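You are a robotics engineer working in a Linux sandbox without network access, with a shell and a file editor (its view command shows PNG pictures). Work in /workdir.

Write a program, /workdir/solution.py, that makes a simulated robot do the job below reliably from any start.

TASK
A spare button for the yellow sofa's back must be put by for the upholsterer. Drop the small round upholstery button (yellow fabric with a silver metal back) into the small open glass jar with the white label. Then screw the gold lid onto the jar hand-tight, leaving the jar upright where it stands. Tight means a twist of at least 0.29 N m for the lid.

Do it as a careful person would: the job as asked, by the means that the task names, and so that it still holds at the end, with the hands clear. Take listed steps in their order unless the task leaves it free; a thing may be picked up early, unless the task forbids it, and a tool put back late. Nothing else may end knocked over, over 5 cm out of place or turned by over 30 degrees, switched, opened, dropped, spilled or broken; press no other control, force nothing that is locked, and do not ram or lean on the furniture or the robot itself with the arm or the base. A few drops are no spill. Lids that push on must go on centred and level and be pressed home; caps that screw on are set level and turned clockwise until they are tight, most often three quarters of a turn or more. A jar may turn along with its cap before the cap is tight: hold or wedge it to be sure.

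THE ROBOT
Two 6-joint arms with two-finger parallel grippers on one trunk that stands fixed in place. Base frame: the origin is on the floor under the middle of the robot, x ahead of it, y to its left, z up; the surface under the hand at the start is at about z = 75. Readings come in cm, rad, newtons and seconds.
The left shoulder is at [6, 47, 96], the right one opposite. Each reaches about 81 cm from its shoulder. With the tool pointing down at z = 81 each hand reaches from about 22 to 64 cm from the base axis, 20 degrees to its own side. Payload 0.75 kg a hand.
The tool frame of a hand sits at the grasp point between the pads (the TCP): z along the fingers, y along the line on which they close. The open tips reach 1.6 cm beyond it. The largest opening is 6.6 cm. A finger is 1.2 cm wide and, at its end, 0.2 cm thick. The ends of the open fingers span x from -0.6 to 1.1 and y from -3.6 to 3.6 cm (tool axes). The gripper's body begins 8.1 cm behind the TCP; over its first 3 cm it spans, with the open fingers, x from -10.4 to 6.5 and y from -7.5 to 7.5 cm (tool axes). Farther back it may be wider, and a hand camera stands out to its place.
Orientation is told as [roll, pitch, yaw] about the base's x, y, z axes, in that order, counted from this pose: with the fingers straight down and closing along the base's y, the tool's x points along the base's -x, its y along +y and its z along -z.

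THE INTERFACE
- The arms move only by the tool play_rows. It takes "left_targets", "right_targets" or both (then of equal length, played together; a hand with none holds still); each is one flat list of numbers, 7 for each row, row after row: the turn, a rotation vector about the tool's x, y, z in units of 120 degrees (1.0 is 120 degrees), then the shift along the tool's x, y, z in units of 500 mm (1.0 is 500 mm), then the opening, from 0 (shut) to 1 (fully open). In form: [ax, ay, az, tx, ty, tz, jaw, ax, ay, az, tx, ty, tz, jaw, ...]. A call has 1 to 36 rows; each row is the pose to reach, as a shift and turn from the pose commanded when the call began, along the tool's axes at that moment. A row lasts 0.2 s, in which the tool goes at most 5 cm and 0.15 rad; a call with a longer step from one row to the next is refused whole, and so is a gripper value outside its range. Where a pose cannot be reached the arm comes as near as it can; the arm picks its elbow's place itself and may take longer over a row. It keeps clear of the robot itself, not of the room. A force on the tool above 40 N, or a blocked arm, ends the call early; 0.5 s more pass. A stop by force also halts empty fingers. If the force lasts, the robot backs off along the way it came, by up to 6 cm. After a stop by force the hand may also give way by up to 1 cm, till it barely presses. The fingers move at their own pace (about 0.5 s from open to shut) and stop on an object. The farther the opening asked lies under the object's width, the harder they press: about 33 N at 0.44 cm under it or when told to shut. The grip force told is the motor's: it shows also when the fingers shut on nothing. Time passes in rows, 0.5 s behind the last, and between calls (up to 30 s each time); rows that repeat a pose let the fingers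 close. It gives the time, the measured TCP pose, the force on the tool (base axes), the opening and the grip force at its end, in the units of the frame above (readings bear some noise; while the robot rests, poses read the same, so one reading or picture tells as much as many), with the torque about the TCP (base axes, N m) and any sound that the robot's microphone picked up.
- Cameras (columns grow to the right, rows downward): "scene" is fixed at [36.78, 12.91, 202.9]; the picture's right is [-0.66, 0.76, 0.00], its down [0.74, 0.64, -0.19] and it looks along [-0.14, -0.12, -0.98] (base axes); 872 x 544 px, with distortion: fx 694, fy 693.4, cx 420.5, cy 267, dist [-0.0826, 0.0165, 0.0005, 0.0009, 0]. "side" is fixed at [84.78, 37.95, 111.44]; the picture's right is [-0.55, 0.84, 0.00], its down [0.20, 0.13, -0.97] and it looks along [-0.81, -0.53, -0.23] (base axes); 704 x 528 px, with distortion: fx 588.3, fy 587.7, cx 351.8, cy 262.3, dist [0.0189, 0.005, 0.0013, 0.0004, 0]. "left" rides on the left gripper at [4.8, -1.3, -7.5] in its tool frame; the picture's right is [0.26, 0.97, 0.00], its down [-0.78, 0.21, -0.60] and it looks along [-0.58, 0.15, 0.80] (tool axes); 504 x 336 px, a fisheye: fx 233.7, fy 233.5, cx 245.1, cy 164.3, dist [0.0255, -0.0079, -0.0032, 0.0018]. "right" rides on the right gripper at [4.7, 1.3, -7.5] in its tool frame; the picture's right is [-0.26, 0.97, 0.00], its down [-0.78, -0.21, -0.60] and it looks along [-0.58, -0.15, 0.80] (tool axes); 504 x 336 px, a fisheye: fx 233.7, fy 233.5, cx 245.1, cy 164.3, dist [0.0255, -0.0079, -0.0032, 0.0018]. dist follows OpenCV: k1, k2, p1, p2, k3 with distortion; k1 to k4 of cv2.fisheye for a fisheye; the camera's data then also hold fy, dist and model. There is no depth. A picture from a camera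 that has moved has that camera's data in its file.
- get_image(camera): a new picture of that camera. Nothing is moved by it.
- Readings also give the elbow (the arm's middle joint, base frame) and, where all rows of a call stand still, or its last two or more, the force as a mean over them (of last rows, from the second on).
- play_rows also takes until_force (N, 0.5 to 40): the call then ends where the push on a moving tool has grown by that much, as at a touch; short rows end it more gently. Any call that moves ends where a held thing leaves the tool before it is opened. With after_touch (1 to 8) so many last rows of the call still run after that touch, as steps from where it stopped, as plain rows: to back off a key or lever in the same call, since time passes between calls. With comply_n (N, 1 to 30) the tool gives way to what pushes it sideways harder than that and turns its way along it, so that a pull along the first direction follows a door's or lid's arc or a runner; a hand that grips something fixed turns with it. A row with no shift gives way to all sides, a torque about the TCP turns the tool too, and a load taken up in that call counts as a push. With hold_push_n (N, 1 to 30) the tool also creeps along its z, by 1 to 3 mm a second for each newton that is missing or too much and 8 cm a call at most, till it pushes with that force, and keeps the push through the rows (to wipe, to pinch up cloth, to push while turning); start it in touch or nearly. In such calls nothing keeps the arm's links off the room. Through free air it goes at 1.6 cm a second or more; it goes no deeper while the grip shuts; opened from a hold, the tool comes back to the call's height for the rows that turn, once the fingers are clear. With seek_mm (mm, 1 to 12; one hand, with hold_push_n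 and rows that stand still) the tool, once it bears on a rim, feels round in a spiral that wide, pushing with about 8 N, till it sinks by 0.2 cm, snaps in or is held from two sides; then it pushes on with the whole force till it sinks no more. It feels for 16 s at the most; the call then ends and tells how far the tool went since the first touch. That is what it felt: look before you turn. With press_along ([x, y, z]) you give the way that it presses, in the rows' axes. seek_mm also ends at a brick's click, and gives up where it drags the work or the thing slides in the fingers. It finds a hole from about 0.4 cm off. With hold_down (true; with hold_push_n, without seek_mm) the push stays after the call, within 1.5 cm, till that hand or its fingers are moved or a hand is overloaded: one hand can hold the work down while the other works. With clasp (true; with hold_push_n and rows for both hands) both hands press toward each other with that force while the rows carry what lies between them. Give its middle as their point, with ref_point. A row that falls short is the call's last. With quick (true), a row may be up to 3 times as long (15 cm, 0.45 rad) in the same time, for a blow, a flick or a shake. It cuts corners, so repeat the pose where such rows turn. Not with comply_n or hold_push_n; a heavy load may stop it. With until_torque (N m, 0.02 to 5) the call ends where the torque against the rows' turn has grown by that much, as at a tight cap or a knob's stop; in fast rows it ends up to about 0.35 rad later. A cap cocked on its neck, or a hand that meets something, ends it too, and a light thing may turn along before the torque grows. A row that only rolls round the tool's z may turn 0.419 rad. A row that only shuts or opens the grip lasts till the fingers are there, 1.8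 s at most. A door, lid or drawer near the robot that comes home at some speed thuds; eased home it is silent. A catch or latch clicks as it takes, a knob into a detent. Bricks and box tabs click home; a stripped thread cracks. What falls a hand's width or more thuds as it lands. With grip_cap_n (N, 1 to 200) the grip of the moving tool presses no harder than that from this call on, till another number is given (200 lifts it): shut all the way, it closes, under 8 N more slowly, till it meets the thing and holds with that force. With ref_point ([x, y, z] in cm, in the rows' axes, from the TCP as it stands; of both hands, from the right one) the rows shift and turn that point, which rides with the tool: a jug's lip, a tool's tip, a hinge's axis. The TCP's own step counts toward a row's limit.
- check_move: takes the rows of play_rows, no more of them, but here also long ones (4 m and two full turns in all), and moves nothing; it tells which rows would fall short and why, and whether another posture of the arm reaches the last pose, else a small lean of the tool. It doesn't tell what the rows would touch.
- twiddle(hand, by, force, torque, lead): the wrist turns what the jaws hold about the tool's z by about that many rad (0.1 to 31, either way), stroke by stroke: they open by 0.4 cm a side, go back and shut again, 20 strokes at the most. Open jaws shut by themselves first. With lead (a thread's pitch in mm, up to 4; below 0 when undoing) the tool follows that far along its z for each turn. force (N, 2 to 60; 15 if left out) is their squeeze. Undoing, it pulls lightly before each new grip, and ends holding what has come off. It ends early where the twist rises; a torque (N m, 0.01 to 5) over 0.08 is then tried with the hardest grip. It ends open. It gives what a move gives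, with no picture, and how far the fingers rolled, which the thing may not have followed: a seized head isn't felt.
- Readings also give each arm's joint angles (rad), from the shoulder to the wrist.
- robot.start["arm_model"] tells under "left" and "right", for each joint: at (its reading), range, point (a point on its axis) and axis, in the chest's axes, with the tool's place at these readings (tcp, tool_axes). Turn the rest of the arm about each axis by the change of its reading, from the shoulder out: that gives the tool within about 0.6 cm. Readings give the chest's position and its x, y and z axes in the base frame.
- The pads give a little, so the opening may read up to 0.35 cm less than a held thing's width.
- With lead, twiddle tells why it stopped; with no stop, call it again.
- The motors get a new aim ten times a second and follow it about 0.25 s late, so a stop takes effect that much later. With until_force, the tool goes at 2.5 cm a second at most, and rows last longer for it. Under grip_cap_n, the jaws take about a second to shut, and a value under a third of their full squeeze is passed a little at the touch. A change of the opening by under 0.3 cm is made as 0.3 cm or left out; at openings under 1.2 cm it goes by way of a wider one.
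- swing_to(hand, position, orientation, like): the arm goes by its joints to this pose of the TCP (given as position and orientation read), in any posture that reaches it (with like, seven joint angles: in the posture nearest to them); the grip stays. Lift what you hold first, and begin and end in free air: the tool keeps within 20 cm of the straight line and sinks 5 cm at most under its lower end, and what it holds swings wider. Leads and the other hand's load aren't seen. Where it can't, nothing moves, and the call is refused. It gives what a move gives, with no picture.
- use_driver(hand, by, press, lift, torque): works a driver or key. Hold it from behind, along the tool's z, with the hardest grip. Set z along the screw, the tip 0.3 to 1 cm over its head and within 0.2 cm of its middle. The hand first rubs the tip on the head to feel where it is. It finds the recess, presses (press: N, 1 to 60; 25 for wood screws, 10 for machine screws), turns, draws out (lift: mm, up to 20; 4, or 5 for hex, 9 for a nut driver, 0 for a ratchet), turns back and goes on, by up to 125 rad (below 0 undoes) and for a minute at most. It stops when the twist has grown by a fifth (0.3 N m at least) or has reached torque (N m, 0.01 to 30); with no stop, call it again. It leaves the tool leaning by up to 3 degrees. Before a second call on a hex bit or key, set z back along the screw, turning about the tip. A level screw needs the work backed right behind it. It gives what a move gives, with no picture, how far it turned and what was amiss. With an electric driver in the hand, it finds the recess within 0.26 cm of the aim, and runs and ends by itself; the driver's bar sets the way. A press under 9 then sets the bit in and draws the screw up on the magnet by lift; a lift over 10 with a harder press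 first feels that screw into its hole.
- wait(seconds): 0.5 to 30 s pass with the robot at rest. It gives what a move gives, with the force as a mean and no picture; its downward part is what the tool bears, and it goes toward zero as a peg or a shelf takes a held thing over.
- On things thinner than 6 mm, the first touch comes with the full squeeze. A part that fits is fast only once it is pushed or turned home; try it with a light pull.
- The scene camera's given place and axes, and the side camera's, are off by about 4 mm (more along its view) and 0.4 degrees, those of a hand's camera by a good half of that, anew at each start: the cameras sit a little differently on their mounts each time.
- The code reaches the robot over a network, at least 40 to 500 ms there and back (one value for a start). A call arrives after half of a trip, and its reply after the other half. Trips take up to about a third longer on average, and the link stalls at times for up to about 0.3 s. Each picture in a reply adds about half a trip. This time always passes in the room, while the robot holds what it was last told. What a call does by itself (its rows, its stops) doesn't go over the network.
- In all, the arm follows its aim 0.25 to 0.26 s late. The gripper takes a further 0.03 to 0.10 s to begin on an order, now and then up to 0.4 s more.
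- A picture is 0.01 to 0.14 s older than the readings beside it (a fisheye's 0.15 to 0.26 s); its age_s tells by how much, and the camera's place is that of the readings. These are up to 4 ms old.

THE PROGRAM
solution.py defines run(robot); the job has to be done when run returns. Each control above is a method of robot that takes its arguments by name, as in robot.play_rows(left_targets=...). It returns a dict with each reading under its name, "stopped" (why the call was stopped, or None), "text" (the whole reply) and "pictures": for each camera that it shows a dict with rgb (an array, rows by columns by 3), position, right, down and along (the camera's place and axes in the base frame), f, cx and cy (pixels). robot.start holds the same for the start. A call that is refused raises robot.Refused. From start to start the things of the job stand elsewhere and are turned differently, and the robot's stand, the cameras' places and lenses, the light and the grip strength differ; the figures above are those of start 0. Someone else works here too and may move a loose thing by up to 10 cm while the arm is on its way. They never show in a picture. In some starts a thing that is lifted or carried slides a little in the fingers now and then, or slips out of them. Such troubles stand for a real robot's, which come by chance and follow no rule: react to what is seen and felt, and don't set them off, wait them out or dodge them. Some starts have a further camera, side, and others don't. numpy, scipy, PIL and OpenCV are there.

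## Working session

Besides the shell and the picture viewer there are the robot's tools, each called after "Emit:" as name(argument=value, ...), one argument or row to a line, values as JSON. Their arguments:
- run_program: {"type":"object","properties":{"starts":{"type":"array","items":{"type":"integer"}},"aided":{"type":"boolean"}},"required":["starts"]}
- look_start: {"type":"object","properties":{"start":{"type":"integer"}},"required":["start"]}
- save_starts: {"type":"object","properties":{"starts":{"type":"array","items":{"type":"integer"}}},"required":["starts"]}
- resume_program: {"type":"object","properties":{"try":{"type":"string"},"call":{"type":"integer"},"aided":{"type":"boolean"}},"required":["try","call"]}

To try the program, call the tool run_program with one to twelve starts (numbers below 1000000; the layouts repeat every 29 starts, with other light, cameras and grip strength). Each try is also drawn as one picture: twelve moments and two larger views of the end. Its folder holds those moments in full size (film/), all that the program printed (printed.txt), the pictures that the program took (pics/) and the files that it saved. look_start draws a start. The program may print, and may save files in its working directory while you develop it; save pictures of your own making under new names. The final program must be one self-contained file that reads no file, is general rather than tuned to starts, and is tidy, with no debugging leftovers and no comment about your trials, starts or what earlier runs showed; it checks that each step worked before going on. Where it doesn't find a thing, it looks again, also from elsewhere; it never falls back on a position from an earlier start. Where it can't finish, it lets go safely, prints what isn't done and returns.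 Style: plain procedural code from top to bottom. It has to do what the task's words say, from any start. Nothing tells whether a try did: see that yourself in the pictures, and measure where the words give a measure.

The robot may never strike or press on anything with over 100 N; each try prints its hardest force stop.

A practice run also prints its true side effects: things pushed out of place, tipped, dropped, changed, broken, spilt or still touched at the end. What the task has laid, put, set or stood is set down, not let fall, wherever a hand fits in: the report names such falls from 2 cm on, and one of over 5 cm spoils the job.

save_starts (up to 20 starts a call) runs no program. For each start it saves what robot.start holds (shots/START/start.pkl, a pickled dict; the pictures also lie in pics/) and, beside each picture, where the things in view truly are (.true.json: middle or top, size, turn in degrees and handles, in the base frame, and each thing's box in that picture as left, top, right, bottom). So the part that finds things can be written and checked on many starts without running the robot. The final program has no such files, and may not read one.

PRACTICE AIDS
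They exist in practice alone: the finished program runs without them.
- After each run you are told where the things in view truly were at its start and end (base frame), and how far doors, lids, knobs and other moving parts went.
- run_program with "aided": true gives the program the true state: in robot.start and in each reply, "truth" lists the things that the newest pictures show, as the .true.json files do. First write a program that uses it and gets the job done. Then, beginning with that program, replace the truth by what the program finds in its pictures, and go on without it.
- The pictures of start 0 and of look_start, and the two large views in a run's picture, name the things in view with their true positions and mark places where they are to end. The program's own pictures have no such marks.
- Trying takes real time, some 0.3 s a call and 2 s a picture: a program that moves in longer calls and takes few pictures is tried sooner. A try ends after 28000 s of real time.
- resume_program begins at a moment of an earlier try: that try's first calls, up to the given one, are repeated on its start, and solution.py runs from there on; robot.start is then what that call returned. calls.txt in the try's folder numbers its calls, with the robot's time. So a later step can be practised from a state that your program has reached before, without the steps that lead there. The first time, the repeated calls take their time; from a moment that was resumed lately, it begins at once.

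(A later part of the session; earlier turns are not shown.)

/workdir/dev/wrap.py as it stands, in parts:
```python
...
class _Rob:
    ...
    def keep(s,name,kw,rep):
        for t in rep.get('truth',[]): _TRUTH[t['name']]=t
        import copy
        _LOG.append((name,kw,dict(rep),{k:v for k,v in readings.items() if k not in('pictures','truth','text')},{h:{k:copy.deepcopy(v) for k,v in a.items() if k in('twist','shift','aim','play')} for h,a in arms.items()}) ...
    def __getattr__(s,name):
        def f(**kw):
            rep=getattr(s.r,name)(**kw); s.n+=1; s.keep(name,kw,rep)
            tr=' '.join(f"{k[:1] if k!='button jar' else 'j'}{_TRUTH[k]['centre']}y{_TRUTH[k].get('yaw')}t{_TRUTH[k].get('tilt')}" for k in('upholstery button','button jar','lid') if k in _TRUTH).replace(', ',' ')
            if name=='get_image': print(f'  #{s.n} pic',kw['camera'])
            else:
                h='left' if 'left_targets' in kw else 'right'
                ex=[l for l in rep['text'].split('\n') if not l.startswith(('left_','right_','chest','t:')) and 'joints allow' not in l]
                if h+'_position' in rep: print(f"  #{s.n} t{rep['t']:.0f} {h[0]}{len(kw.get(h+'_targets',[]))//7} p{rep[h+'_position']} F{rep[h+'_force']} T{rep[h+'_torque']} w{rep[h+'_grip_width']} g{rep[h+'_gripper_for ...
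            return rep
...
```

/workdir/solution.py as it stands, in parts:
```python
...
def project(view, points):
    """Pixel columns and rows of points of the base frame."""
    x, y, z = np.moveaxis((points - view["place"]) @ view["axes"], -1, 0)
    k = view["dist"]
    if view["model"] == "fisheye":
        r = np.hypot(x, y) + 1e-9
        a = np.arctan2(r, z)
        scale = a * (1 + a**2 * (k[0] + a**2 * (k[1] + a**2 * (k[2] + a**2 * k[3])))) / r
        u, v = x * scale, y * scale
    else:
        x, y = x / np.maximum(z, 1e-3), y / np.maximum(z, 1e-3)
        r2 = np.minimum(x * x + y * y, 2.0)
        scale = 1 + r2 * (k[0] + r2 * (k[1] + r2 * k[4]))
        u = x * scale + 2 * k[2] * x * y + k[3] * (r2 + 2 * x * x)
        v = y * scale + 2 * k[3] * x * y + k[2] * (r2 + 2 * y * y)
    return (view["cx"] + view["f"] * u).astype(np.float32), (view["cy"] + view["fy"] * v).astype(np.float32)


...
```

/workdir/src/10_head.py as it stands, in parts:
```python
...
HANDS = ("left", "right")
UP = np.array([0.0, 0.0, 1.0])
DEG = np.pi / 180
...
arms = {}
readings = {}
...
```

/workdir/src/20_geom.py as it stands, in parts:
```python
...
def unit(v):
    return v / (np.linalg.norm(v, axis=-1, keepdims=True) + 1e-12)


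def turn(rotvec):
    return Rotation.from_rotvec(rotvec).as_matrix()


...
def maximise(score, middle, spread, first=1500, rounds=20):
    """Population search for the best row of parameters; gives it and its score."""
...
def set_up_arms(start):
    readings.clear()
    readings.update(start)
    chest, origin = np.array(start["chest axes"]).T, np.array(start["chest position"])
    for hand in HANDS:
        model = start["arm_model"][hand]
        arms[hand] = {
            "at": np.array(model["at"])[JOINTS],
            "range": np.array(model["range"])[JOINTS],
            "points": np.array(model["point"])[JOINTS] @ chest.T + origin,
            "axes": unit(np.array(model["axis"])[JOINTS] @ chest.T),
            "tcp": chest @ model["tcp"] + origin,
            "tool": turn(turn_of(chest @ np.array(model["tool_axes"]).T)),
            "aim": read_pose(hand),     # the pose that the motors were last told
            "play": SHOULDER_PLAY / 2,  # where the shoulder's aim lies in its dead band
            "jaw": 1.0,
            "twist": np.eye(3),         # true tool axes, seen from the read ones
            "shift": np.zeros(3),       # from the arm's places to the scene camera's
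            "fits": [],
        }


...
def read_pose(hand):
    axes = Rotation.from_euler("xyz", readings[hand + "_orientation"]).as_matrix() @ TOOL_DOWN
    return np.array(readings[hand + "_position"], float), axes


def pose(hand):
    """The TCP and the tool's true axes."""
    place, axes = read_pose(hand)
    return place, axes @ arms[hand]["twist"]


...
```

Emit:
run_program(
  starts=[2,3,7],
  aided=true,
)

```text
start 2: the program ran to its end; ended at 60 s after 43 calls; force stops 0; side effects: none; picture: runs/006_start2/film.png
truly, at the start (base frame, cm): upholstery button middle [47.3, 1.8, 75.8], turned -8.0 degrees; button jar middle [35.5, 1.1, 79.6], turned -103.0 degrees; lid middle [40.0, -12.0, 75.7], turned -90.0 degrees; spare sofa leg middle [65.0, -6.0, 87.9], turned -86.0 degrees; fabric swatch middle [64.6, 12.9, 75.1], its own corners [[58.4, 19.8, 75.2], [57.8, 6.8, 75.1], [70.7, 6.1, 75.1], [71.3, 19.1, 75.1]], 100% lying open
truly, at the end (base frame, cm): upholstery button middle [47.3, 1.8, 75.8], turned -8.0 degrees; button jar middle [35.5, 1.1, 79.6], turned -103.0 degrees; lid middle [40.0, -12.0, 75.7], turned -90.0 degrees; spare sofa leg middle [65.0, -6.0, 87.9], turned -86.0 degrees; spare corner block middle [65.0, -6.0, 76.9], turned -86.0 degrees; fabric swatch middle [64.6, 12.9, 75.1], its own corners [[58.4, 19.8, 75.2], [57.8, 6.8, 75.1], [70.7, 6.1, 75.1], [71.3, 19.1, 75.1]], 100% lying open; fabric swatch middle [64.6, 44.9, 75.1], its own corners [[58.6, 52.0, 75.1], [57.6, 39.1, 75.1], [70.5, 37.9, 75.1], [71.5, 50.8, 75.2]], 100% lying open

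start 3: the program ran to its end; ended at 55 s after 38 calls; force stops 0; side effects: none; picture: runs/006_start3/film.png
truly, at the start (base frame, cm): upholstery button middle [51.0, 7.5, 75.8], turned -62.0 degrees; button jar middle [36.6, 9.8, 79.6], turned 1.0 degrees; lid middle [40.0, -12.0, 75.7], turned -90.0 degrees; spare sofa leg middle [65.0, -6.0, 87.9], turned -86.0 degrees; fabric swatch middle [64.6, 12.9, 75.1], its own corners [[58.4, 19.7, 75.2], [57.8, 6.8, 75.1], [70.7, 6.1, 75.1], [71.3, 19.0, 75.1]], 100% lying open; fabric swatch middle [64.6, 28.9, 75.1], its own corners [[57.9, 35.3, 75.1], [58.3, 22.4, 75.1], [71.2, 22.6, 75.1], [70.8, 35.5, 75.1]], 100% lying open; spare corner block middle [65.0, -6.0, 76.9], turned -86.0 degrees; sewing drawer middle [52.0, 24.7, 63.7], slid to 0.0 (shut 0.0, open 32.0)
truly, at the end (base frame, cm): upholstery button middle [51.0, 7.5, 75.8], turned -62.0 degrees; button jar middle [36.6, 9.8, 79.6], turned 1.0 degrees; lid middle [40.0, -12.0, 75.7], turned -90.0 degrees; spare sofa leg middle [65.0, -6.0, 87.9], turned -86.0 degrees; spare corner block middle [65.0, -6.0, 76.9], turned -86.0 degrees; fabric swatch middle [64.6, 12.9, 75.1], its own corners [[58.4, 19.7, 75.2], [57.8, 6.8, 75.1], [70.7, 6.1, 75.1], [71.3, 19.0, 75.1]], 100% lying open; sewing drawer middle [52.0, 24.7, 63.7], slid to 0.0 (shut 0.0, open 32.0); pressing board middle [67.8, -33.0, 75.7], turned -90.0 degrees; armrest cover middle [68.0, -33.4, 76.5], its own corners [[55.6, -17.7, 76.5], [55.7, -47.1, 76.5], [78.4, -48.1, 76.9], [78.4, -18.9, 76.6]], 100% lying open; fabric swatch middle [64.6, 44.9, 75.1], its own corners [[58.6, 52.0, 75.1], [57.6, 39.0, 75.1], [70.5, 37.9, 75.1], [71.5, 50.8, 75.2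]], 100% lying open
truly, parts that move: sewing drawer slides from 0 (shut) to 320 (open) mm: 0 at the start, 0 to 0 on the way, 0 at the end

start 7: the program ran to its end; ended at 51 s after 39 calls; force stops 0; side effects: none; picture: runs/006_start7/film.png
truly, at the start (base frame, cm): upholstery button middle [44.0, 8.0, 75.8], turned 134.0 degrees; button jar middle [31.8, 7.0, 79.6], turned -86.0 degrees; lid middle [40.0, -12.0, 75.7], turned -90.0 degrees; spare sofa leg middle [65.0, -6.0, 87.9], turned -86.0 degrees; spare corner block middle [65.0, -6.0, 76.9], turned -86.0 degrees
truly, at the end (base frame, cm): upholstery button middle [44.0, 8.0, 75.8], turned 134.0 degrees; button jar middle [31.8, 7.0, 79.6], turned -86.0 degrees; lid middle [40.0, -12.0, 75.7], turned -90.0 degrees; spare sofa leg middle [65.0, -6.0, 87.9], turned -86.0 degrees; spare corner block middle [65.0, -6.0, 76.9], turned -86.0 degrees; fabric swatch middle [64.6, 12.9, 75.1], its own corners [[58.4, 19.7, 75.2], [57.8, 6.8, 75.1], [70.7, 6.1, 75.1], [71.3, 19.0, 75.1]], 100% lying open; pressing board middle [67.8, -33.0, 75.7], turned -90.0 degrees; armrest cover middle [68.0, -33.4, 76.5], its own corners [[55.6, -17.7, 76.5], [55.7, -47.1, 76.5], [78.4, -48.1, 76.9], [78.4, -18.9, 76.6]], 100% lying open
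```

```bash
cd /workdir; for s in 2 3 7; do grep -v '^  #' runs/006_start$s/out.txt | sed 's/  */ /g'; done; sed -n 6,32p runs/006_start2/out.txt | cut -c1-50
```

```text
start left [ 0.11 1.27 -0.15] [-3.71 -0.66 1.3 ] 0.35
start right [0.33 0.07 0.65] [-2.85 2.38 5.33] 0.38
fit [ 36. -18. 92.] 0 5 miss 0.08 [-0.36 0.54 0.75] [-2.91 -0.58 6.13] 0.35
fit [ 36. -18. 92.] 0 20 miss 0.10 [-0.96 0.85 -0.22] [ 0.22 -2.18 6.11] 0.33
fit [ 36. -18. 92.] 0 40 miss 0.31 [-0.71 0.32 -0.17] [-0.31 -2.72 5.66] 0.34
fit [ 36. -18. 92.] 45 20 miss 0.10 [-0.64 0.55 0.02] [ 0.96 -2.03 6.09] 0.3
fit [ 36. -18. 92.] -45 20 miss 0.03 [-1.12 0.72 -0.01] [-1.94 -0.26 6.2 ] 0.47
fit [38. -4. 92.] 0 5 miss 0.05 [-0.82 0.46 -0.08] [-2.07 -2.75 5.18] 0.32
fit [38. -4. 92.] 0 20 miss 0.11 [-0.85 0.74 -0.18] [-0.78 -2.38 5.67] 0.33
fit [38. -4. 92.] 0 40 miss 0.07 [-0.89 0.42 0.03] [-0.22 -2.75 5.69] 0.38
fit [38. -4. 92.] 45 20 miss 0.06 [-0.9 0.61 -0.06] [ 1.16 -2.1 5.52] 0.32
fit [38. -4. 92.] -45 20 miss 0.08 [-1.11 0.78 0.11] [-1.85 -0.15 6.06] 0.47
start left [0.18 0.8 0.12] [-1.16 0.35 0.22] 0.39
start right [ 0.72 -0.54 0.81] [-1.05 4.18 0.51] 0.33
fit [ 36. -18. 92.] 0 5 miss 0.10 [-0.02 -0.19 -0.17] [-1.28 1.11 2.19] 0.35
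fit [ 36. -18. 92.] 0 20 miss 0.06 [ 0.34 -0.29 -0.22] [-1.06 0.61 2.56] 0.31
fit [ 36. -18. 92.] 0 40 miss 0.16 [ 0.69 -0.45 0.13] [0.86 1.87 4.01] 0.33
fit [ 36. -18. 92.] 45 20 miss 0.12 [0.85 0.05 1.01] [-3.48 -0.72 3.42] 0.3
fit [ 36. -18. 92.] -45 20 miss 0.13 [ 0.21 -0.38 -0.27] [0.42 1.59 2.43] 0.39
fit [38. -4. 92.] 0 5 miss 0.13 [ 0.73 -1.25 -0.02] [-3.95 0.06 0.68] 0.31
fit [38. -4. 92.] 0 20 miss 0.07 [ 0.95 -0.7 0.33] [-3.41 1.05 2.6 ] 0.3
fit [38. -4. 92.] 0 40 miss 0.15 [ 1.13 -0.64 0.1 ] [-1.4 1.02 3.57] 0.31
fit [38. -4. 92.] 45 20 miss 0.13 [ 0.55 -0.34 0.56] [-2.04 -1.89 1.96] 0.29
fit [38. -4. 92.] -45 20 miss 0.07 [ 0.51 -0.64 0.25] [-0.05 3.21 2.17] 0.44
start left [-0.68 -0.57 0.46] [ 2.13 3.32 -1.6 ] 0.32
start right [-1. -0.54 0.6 ] [-1.38 1.55 -1.31] 0.36
fit [ 36. -18. 92.] 0 5 miss 0.14 [-1.2 -0.82 0.06] [-1.41 -0.42 -0.47] 0.42
fit [ 36. -18. 92.] 0 20 miss 0.14 [-0.94 -0.67 0.29] [-0.77 -0.8 -0.13] 0.39
fit [ 36. -18. 92.] 0 40 miss 0.13 [-0.78 -0.89 0.29] [-0.23 0.88 0.14] 0.36
fit [ 36. -18. 92.] 45 20 miss 0.07 [-0.8 -0.78 0.19] [-0.08 -1.56 -0.68] 0.33
fit [ 36. -18. 92.] -45 20 miss 0.07 [-1.3 -0.73 -0.03] [-0.87 0.24 -0.17] 0.49
fit [38. -4. 92.] 0 5 miss 0.15 [-0.58 -0.85 0.78] [-3.31 0.21 -0.91] 0.39
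fit [38. -4. 92.] 0 20 miss 0.15 [-1.28 -0.3 -0.27] [ 0.14 -0.32 -0.65] 0.37
fit [38. -4. 92.] 0 40 miss 0.07 [-0.67 -0.54 0.74] [-0.4 0.61 0.92] 0.37
fit [38. -4. 92.] 45 20 miss 0.08 [-1. -0.26 0.49] [ 0.02 -0.37 -0.53] 0.31
fit [38. -4. 92.] -45 20 miss 0.28 [-1.21 -0.49 0.01] [-0.98 0.53 -0.43] 0.49
  #4 t11 r11 p[35.85 -18.37 91.6] F[-9.8 -9.8 0.4]
  #5 t12 r1 p[36.07 -17.85 91.98] F[-5.9 -5.4 -4.7
  #6 t13 r1 p[36.08 -17.83 92.02] F[3.3 0.1 -5.7] 
  #7 t14 r1 p[36.07 -17.8 92.07] F[11.8 12.1 -0.7]
  #8 t15 r1 p[36.02 -17.92 92.02] F[7.4 8.6 -2.7] 
  #9 pic right
fit [ 36. -18.  92.] 0 5 miss 0.08 [-0.36  0.54  0
  #10 t17 r3 p[35.97 -18.05 92.06] F[10.2 11.0 -1.
  #11 pic right
fit [ 36. -18.  92.] 0 20 miss 0.10 [-0.96  0.85 -
  #12 t20 r4 p[35.97 -18.05 92.14] F[11.2 8.3 -3.1
  #13 t21 r1 p[35.93 -18.0 92.16] F[2.0 -0.6 7.0] 
  #14 t22 r1 p[35.92 -18.02 91.86] F[-1.5 -2.4 4.4
  #15 t22 r1 p[35.73 -18.15 91.68] F[-3.0 -2.5 -3.
  #16 t23 r1 p[35.91 -18.09 91.83] F[-1.5 -3.0 -6.
  #17 t24 r1 p[36.0 -17.84 92.26] F[2.7 5.4 -6.1] 
  #18 pic right
fit [ 36. -18.  92.] 0 40 miss 0.31 [-0.71  0.32 -
  #19 t28 r9 p[36.17 -18.24 91.95] F[-11.8 -7.8 -2
  #20 t29 r1 p[36.16 -18.2 91.95] F[-3.1 -2.2 -5.5
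  #21 t29 r1 p[36.07 -17.94 92.03] F[9.1 4.0 -4.4]
  #22 pic right
fit [ 36. -18.  92.] 45 20 miss 0.10 [-0.64  0.55 
  #23 t34 r16 p[35.82 -17.96 91.73] F[-6.9 -11.2 -
  #24 t35 r1 p[35.98 -18.0 91.98] F[-8.0 -12.6 -1.
  #25 pic right
fit [ 36. -18.  92.] -45 20 miss 0.03 [-1.12  0.72
```

```bash
cd /workdir; cp src/30_cam.py dev/old_grain_cam.py; cat > src/30_cam.py <<'E'
# ----------------------------------------------------------------- cameras

def project(view, points):
    """Pixel columns and rows of points of the base frame."""
    x, y, z = np.moveaxis(((points - view["place"]) @ view["axes"]).astype(np.float32), -1, 0)
    k = [float(v) for v in view["dist"]]
    if view["model"] == "fisheye":
        r = np.hypot(x, y) + 1e-9
        a = np.arctan2(r, z)
        scale = a * (1 + a**2 * (k[0] + a**2 * (k[1] + a**2 * (k[2] + a**2 * k[3])))) / r
        u, v = x * scale, y * scale
    else:
        x, y = x / np.maximum(z, 1e-3), y / np.maximum(z, 1e-3)
        r2 = np.minimum(x * x + y * y, 2.0)
        scale = 1 + r2 * (k[0] + r2 * (k[1] + r2 * k[4]))
        u = x * scale + 2 * k[2] * x * y + k[3] * (r2 + 2 * x * x)
        v = y * scale + 2 * k[3] * x * y + k[2] * (r2 + 2 * y * y)
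    return np.float32(view["cx"] + view["f"] * u), np.float32(view["cy"] + view["fy"] * v)


def sample(view, image, points):
    """The image's values at a table of points; NaN where nothing shows."""
    return cv2.remap(image, *project(view, points), cv2.INTER_LINEAR, borderValue=(np.nan,) * 4)


def make_view(name, picture):
    """A picture with its camera's pose and three layers: yellowness, brightness, glare."""
    view = {"fy": picture["f"], "dist": np.zeros(5), "model": "radial", **picture}
    view["place"] = np.array(picture["position"], float)
    view["axes"] = np.array([picture["right"], picture["down"], picture["along"]], float).T
    rgb = picture["rgb"].astype(np.float32) + 8
    view["layers"] = np.dstack([np.log(rgb[..., :2].mean(axis=2) / rgb[..., 2]), np.log(rgb.mean(axis=2)),
                                np.clip((rgb[..., :2].min(axis=2) - 235) / 15, 0, 1)])
    yellow, light, _ = cv2.split(cv2.GaussianBlur(view["layers"], (0, 0), 1.0))
    view["hidden"] = np.zeros(light.shape, bool)
    if name in HANDS:
        fingers = cv2.morphologyEx(np.uint8((light < np.log(70)) & (yellow < 0.4)), cv2.MORPH_OPEN, np.ones((5, 5)))
        view["hidden"] = cv2.dilate(fingers, np.ones((5, 5))) > 0
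        tcp, tool = read_pose(name)
        rot = tool @ arms[name]["twist"] @ tool.T
        view["place"], view["axes"] = tcp + rot @ (view["place"] - tcp), rot @ view["axes"]
    return view


def look(robot, name):
    return make_view(name, robot.get_image(camera=name)["pictures"][name])


# ---------------------------------------------------------- finding things

# Each thing shows round edges with yellow on one side. An edge is the outline of a thin
# hoop: radius, height over the thing's middle, half thickness, +1 if the yellow lies
# inside it or -1 if outside, how wide the yellow is, and the arc that shows (degrees from
# the side that faces the camera).
EDGES = {
    "lid": [(2.78, 0.65, 0.10, 1, 0.7, 75, 285), (2.83, -0.70, 0.05, 1, 0.7, -70, 70)],
    "ring": [(2.68, 0.0, 0.19, 1, 0.19, -180, 180), (2.68, 0.0, 0.19, -1, 0.19, -180, 180)],
    "button": [(1.20, -0.10, 0.20, 1, 0.16, -180, 180), (1.08, 0.15, 0.0, -1, 0.16, -180, 180)],
}


def edge_pairs(view, edges, middles, axis, gap, spacing):
    """For each middle, points just inside and just outside the yellow along all its edges."""
    toward = view["place"] - middles
    front = unit(toward - np.outer(toward @ axis, axis))[:, None]
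    side = np.cross(axis, front)
    inside, outside = [], []
    for radius, height, half, sign, width, first, last in edges:
        angle = np.arange(first + spacing / 2, last, spacing)[:, None] * DEG
        spoke = front * np.cos(angle) + side * np.sin(angle)
        hoop = middles[:, None] + height * axis + radius * spoke
        normal = sign * unit(np.cross(hoop - view["place"], np.cross(axis, spoke)))
        inside.append(hoop + (half - min(gap, width)) * normal)
        outside.append(hoop + (half + gap) * normal)
    return np.concatenate(inside, axis=1), np.concatenate(outside, axis=1)


def blurred(view, sigma):
    image = cv2.GaussianBlur(view["layers"], (0, 0), sigma)
    image[view["hidden"]] = np.nan
    return image


def contrast(view, image, inside, outside):
    """How much yellower the inner points are; glare on the gold counts as yellow."""
    a, b = sample(view, image, inside), sample(view, image, outside)
    step = a - b
    glare = np.where(a[..., 2] > 0, a[..., 2] * step[..., 1], -np.inf)
    return np.nan_to_num(np.maximum(step[..., 0], glare), nan=0.0)


def search(view, kind, around, reach, axis=UP):
    """The best place of a thing at the height of `around`, and a score of up to 1."""
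    xs, ys = (np.arange(-r, r + 0.1, 0.25) for r in np.broadcast_to(reach, 2))
    middles = around + np.stack(np.broadcast_arrays(xs[:, None], ys, 0.0), axis=-1).reshape(-1, 3)
    image = blurred(view, max(0.5, 0.08 * view["f"] / np.linalg.norm(around - view["place"])))
    for spacing, keep in ((45, 400), (10, 1)):
        scores = []
        for part in np.array_split(middles, len(middles) // 10000 + 1):
            steps = contrast(view, image, *edge_pairs(view, EDGES[kind], part, axis, 0.6 if kind == "lid" else 0.35, spacing))
            if kind in ("ring", "button"):
                steps = np.minimum(*np.split(steps, 2, axis=1))
            scores.append(np.clip(steps / (0.25 if kind == "lid" else 0.12), -0.3, 1).mean(axis=1))
        scores = np.concatenate(scores)
        middles = middles[np.argsort(-scores)[:keep]]
    return middles[0], scores.max()


def fit(view, kind, middle, axis=UP, tilt=0.0, edges=None):
    """Refine a thing's middle, and its axis by about `tilt`; also gives the share of edges seen."""
    edges = edges or EDGES[kind]
    size = edges[0][0]
    for gap, share in ((0.2, 1.0), (0.1, 0.3), (0.06, 0.1)):
        distance = np.linalg.norm(middle - view["place"])
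        gap = max(gap, 1.2 * distance / view["f"])
        image = blurred(view, 0.6 * gap * view["f"] / distance)
        pairs = [points[0] - middle for points in edge_pairs(view, edges, middle[None], axis, gap, 4)]
        along = unit(middle - view["place"])
        across = unit(np.cross(along, axis))
        shifts = np.array([across, np.cross(along, across), along * 0.3 * distance / size]) * 0.3 * share
        tilts = np.array([across, np.cross(axis, across)]) * tilt * share**0.5

        def steps(rows):
            rot = np.swapaxes(turn(rows[:, 3:] @ tilts), 1, 2)
            return contrast(view, image, *[p @ rot + (middle + rows[:, :3] @ shifts)[:, None] for p in pairs])

        def score(rows):
            return np.tanh(np.maximum(steps(rows), -0.05) / 0.4).mean(axis=1) - 0.001 * (rows**2).sum(axis=1)

        best, value = maximise(score, np.zeros(5), 1.0, 400, 12)
        seen = (steps(best[None]) > 0.07).mean()
        middle, axis = middle + best[:3] @ shifts, turn(best[3:] @ tilts) @ axis
    fit.value = value
    return middle, axis, seen


E
cat > dev/lib.py <<'E'
import glob,pickle,json,time,sys
for _f in sorted(glob.glob('/workdir/src/*.py')): exec(open(_f).read(),globals())
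np.set_printoptions(suppress=True,linewidth=200,precision=2)
def load(s):
    d=pickle.load(open(f'/workdir/shots/{s}/start.pkl','rb')); T={}
    for f in glob.glob(f'/workdir/shots/{s}/pics/*.true.json'):
        for t in json.load(open(f))['things']: T[t['name']]=t
    return d,T
def old_views(run):
    L=pickle.load(open(f'/workdir/runs/{run}/log.pkl','rb')); set_up_arms(L[0][1]); out=[];T={}
    for t,r in L:
        T.update({x['name']:x for x in r['truth']})
        if t.startswith('pic'):
            readings.update(r['S']); n=t.split()[1]; v=make_view(n,r['pictures'][n]); v['name']=n; v['tag']=t; v['T']=dict(T); v['tcp']=read_pose(n) if n in HANDS else None; out.append(v)
    return out
def views(run):
    L=pickle.load(open(f'/workdir/runs/{run}/log.pkl','rb')); set_up_arms(L[0][2]); out={};T={}
    for i,(name,kw,r,rd,ar) in enumerate(L):
        T.update({x['name']:x for x in r.get('truth',[])})
        if name=='get_image':
            readings.update(rd); n=kw['camera']
            for h in ar: arms[h].update(ar[h])
            v=make_view(n,r['pictures'][n]); v['name']=n; v['T']=dict(T); v['tcp']=pose(n) if n in HANDS else None; v['rd']=rd; v['ar']=ar; out[i]=v
    return out
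def draw(v,items,K=3,size=420):
    im=cv2.resize(v['rgb'][...,::-1],None,fx=K,fy=K,interpolation=cv2.INTER_CUBIC); U=[]
    for e,m,a in items:
        p=edge_pairs(v,EDGES[e] if isinstance(e,str) else e,np.array(m,float)[None],a,0,8)[0]; u=np.stack(project(v,p),-1)[0]; U.append(u)
        for x in u: cv2.circle(im,tuple(int(round(t)) for t in (x+.5)*K-.5),1,(255,0,0),-1)
    U=np.vstack(U)*K; c=(U.min(0)+U.max(0))/2; w=(U.max(0)-U.min(0)).max()*1.25
    return cv2.resize(cv2.getRectSubPix(im,(int(w),int(w)),tuple(map(float,c))),(size,size),interpolation=cv2.INTER_AREA if w>size else cv2.INTER_LINEAR)
def sheet(ims,cols,out='/workdir/v/a.png'):
    ims=list(ims)
    while len(ims)%cols: ims.append(np.zeros_like(ims[0]))
    cv2.imwrite(out,np.vstack([np.hstack(ims[i:i+cols]) for i in range(0,len(ims),cols)]))
NAME={'lid':'lid','ring':'button jar','button':'upholstery button'}
E
cat > t6.py <<'E'
exec(open('dev/lib.py').read())
H={'lid':75.75,'ring':82.8,'button':75.8}
Z=[];res={k:[] for k in H}
t0=time.time()
for s in range(40):
    d,T=load(s); set_up_arms(d); v=make_view('scene',d['pictures']['scene']); E={}
    for k in H:
        m,sc=search(v,k,np.array([42,0,H[k]]),(24,40)); e=(m-T[NAME[k]]['centre'])[:2]
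        res[k].append(sc)
        if np.linalg.norm(e)>1.8: print('BAD',s,k,m,e,sc)
print({k:np.sort(x)[[0,1,2,5,20]] for k,x in res.items()},(time.time()-t0)/120)
E
python3 t6.py
cat > t7.py <<'E'
exec(open('dev/lib.py').read())
H={'lid':75.75,'ring':82.8,'button':75.8}
ims=[]
for s in (0,1,6,16):
    V=old_views(f'005_start{s}')
    for i,k in((3,'lid'),(4,'lid'),(5,'ring'),(6,'ring'),(7,'ring'),(10,'button'),(11,'button'),(13,'ring'),(14,'ring')):
        v=V[i]; t=np.array(v['T'][NAME[k]]['centre']); t[2]=H[k]; t0=time.time()
        m,sc=search(v,k,t,6); m2,a,seen=fit(v,k,m,UP,0.05)
        print(s,i,k,'%.2f'%sc,m2-t,'tilt',a[:2]/DEG,'%.2f %.2fs'%(seen,time.time()-t0))
        if i in(4,7,11): ims.append(draw(v,[(k,m2,a)],size=380))
sheet([ims[j*3+i] for i in range(3) for j in range(4)],4)
E
python3 t7.py | sed 's/  */ /g'
```

```text
BAD 8 lid [64.25 -5.75 75.75] [24.25  6.25] 0.8804612
{'lid': array([0.76, 0.88, 0.88, 0.96, 1.  ], dtype=float32), 'ring': array([0.68, 0.7 , 0.71, 0.76, 0.92], dtype=float32), 'button': array([0.5 , 0.64, 0.65, 0.7 , 0.86], dtype=float32)} 0.22090559999148052
0 3 lid 0.98 [ 0.8 -0.14 -0.53] tilt [ 2.22 -1.06] 0.98 0.15s
0 4 lid 0.95 [ 0.84 -0.16 -0.49] tilt [ 1.35 -0.24] 0.79 0.15s
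0 5 ring 0.66 [ 0.64 -0.23 -0.26] tilt [-0.09 3.09] 0.77 0.27s
0 6 ring 0.83 [ 0.66 -0.08 -0.37] tilt [1.13 1.49] 0.84 0.28s
0 7 ring 0.84 [ 0.64 -0.05 -0.34] tilt [-0.09 1.39] 0.86 0.29s
0 10 button 0.98 [ 0.13 -0.18 -0.4 ] tilt [-0.71 2.83] 1.00 0.27s
0 11 button 1.00 [ 0.16 -0.22 -0.4 ] tilt [-1.93 2.63] 1.00 0.27s
0 13 ring 0.89 [ 0.24 0.04 -0.04] tilt [ 0.98 -1.04] 1.00 0.27s
0 14 ring 1.00 [ 0.18 -0.05 -0.09] tilt [ 1.03 -0.25] 1.00 0.27s
1 3 lid 0.76 [ 0.34 -0.42 -0.55] tilt [3.61 2.09] 0.80 0.11s
1 4 lid 0.85 [ 0.49 -0.46 -0.54] tilt [ 3.83 -1.49] 0.98 0.10s
1 5 ring 0.63 [ 0.08 -0.93 -0.02] tilt [2.62 3.88] 0.73 0.19s
1 6 ring 0.67 [ 0.25 -0.69 -0.16] tilt [3.33 3.21] 0.77 0.24s
1 7 ring 0.74 [ 0.37 -0.61 -0.28] tilt [2.24 1.33] 0.88 0.26s
1 10 button 1.00 [-0.27 0.03 -0.3 ] tilt [-1.98 0.94] 1.00 0.19s
1 11 button 0.97 [-0.19 -0.02 -0.38] tilt [-2.92 1.63] 1.00 0.19s
1 13 ring 0.85 [-0.19 0.37 0.07] tilt [ 2.31 -2.85] 0.96 0.20s
1 14 ring 0.99 [-0.19 0.28 -0.06] tilt [ 1.07 -0.8 ] 1.00 0.20s
6 3 lid 1.00 [ 0.17 0.27 -0.3 ] tilt [-1.14 2.45] 1.00 0.10s
6 4 lid 1.00 [ 0.06 0.43 -0.24] tilt [-1.94 2.66] 1.00 0.10s
6 5 ring 0.85 [ 0.83 0.28 -0.13] tilt [-4.21 2.17] 0.91 0.18s
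6 6 ring 0.87 [ 0.51 0.34 -0.17] tilt [-3.13 0.67] 0.92 0.20s
6 7 ring 0.86 [ 0.24 0.45 -0.26] tilt [-2.22 -0.55] 0.92 0.21s
6 10 button 1.00 [ 0.06 -0.67 -0.13] tilt [-1.33 5.67] 1.00 0.19s
6 11 button 0.91 [ 0.07 -0.53 -0.17] tilt [-2.84 6.2 ] 1.00 0.19s
6 13 ring 0.99 [-0.33 -0.92 0.26] tilt [2.26 1.59] 0.98 0.25s
6 14 ring 1.00 [-0.29 -0.77 0.21] tilt [2.36 1.6 ] 0.98 0.26s
16 3 lid 0.45 [0.06 0.19 0.08] tilt [-1.2 -0.93] 0.49 0.16s
16 4 lid 0.84 [-0.27 0.19 0.31] tilt [-0.96 2.33] 0.72 0.14s
16 5 ring 0.37 [1.48 5.13 0.33] tilt [ 0.91 -1.29] 0.31 0.19s
16 6 ring 0.50 [4.65 4.97 0.45] tilt [4.85 9.36] 0.38 0.19s
16 7 ring 0.71 [0.06 0.07 0.39] tilt [-2.42 0.82] 0.72 0.28s
16 10 button 1.00 [-0. -0.05 -0.68] tilt [-1.53 2.77] 1.00 0.19s
16 11 button 0.99 [ 0.03 0.03 -0.64] tilt [-2.51 3.01] 1.00 0.22s
16 13 ring 0.89 [-0.12 -0.07 -0.23] tilt [ 3.56 -0.97] 0.96 0.19s
16 14 ring 0.93 [-0.07 -0.01 -0.38] tilt [1.12 0.93] 0.92 0.18s
```

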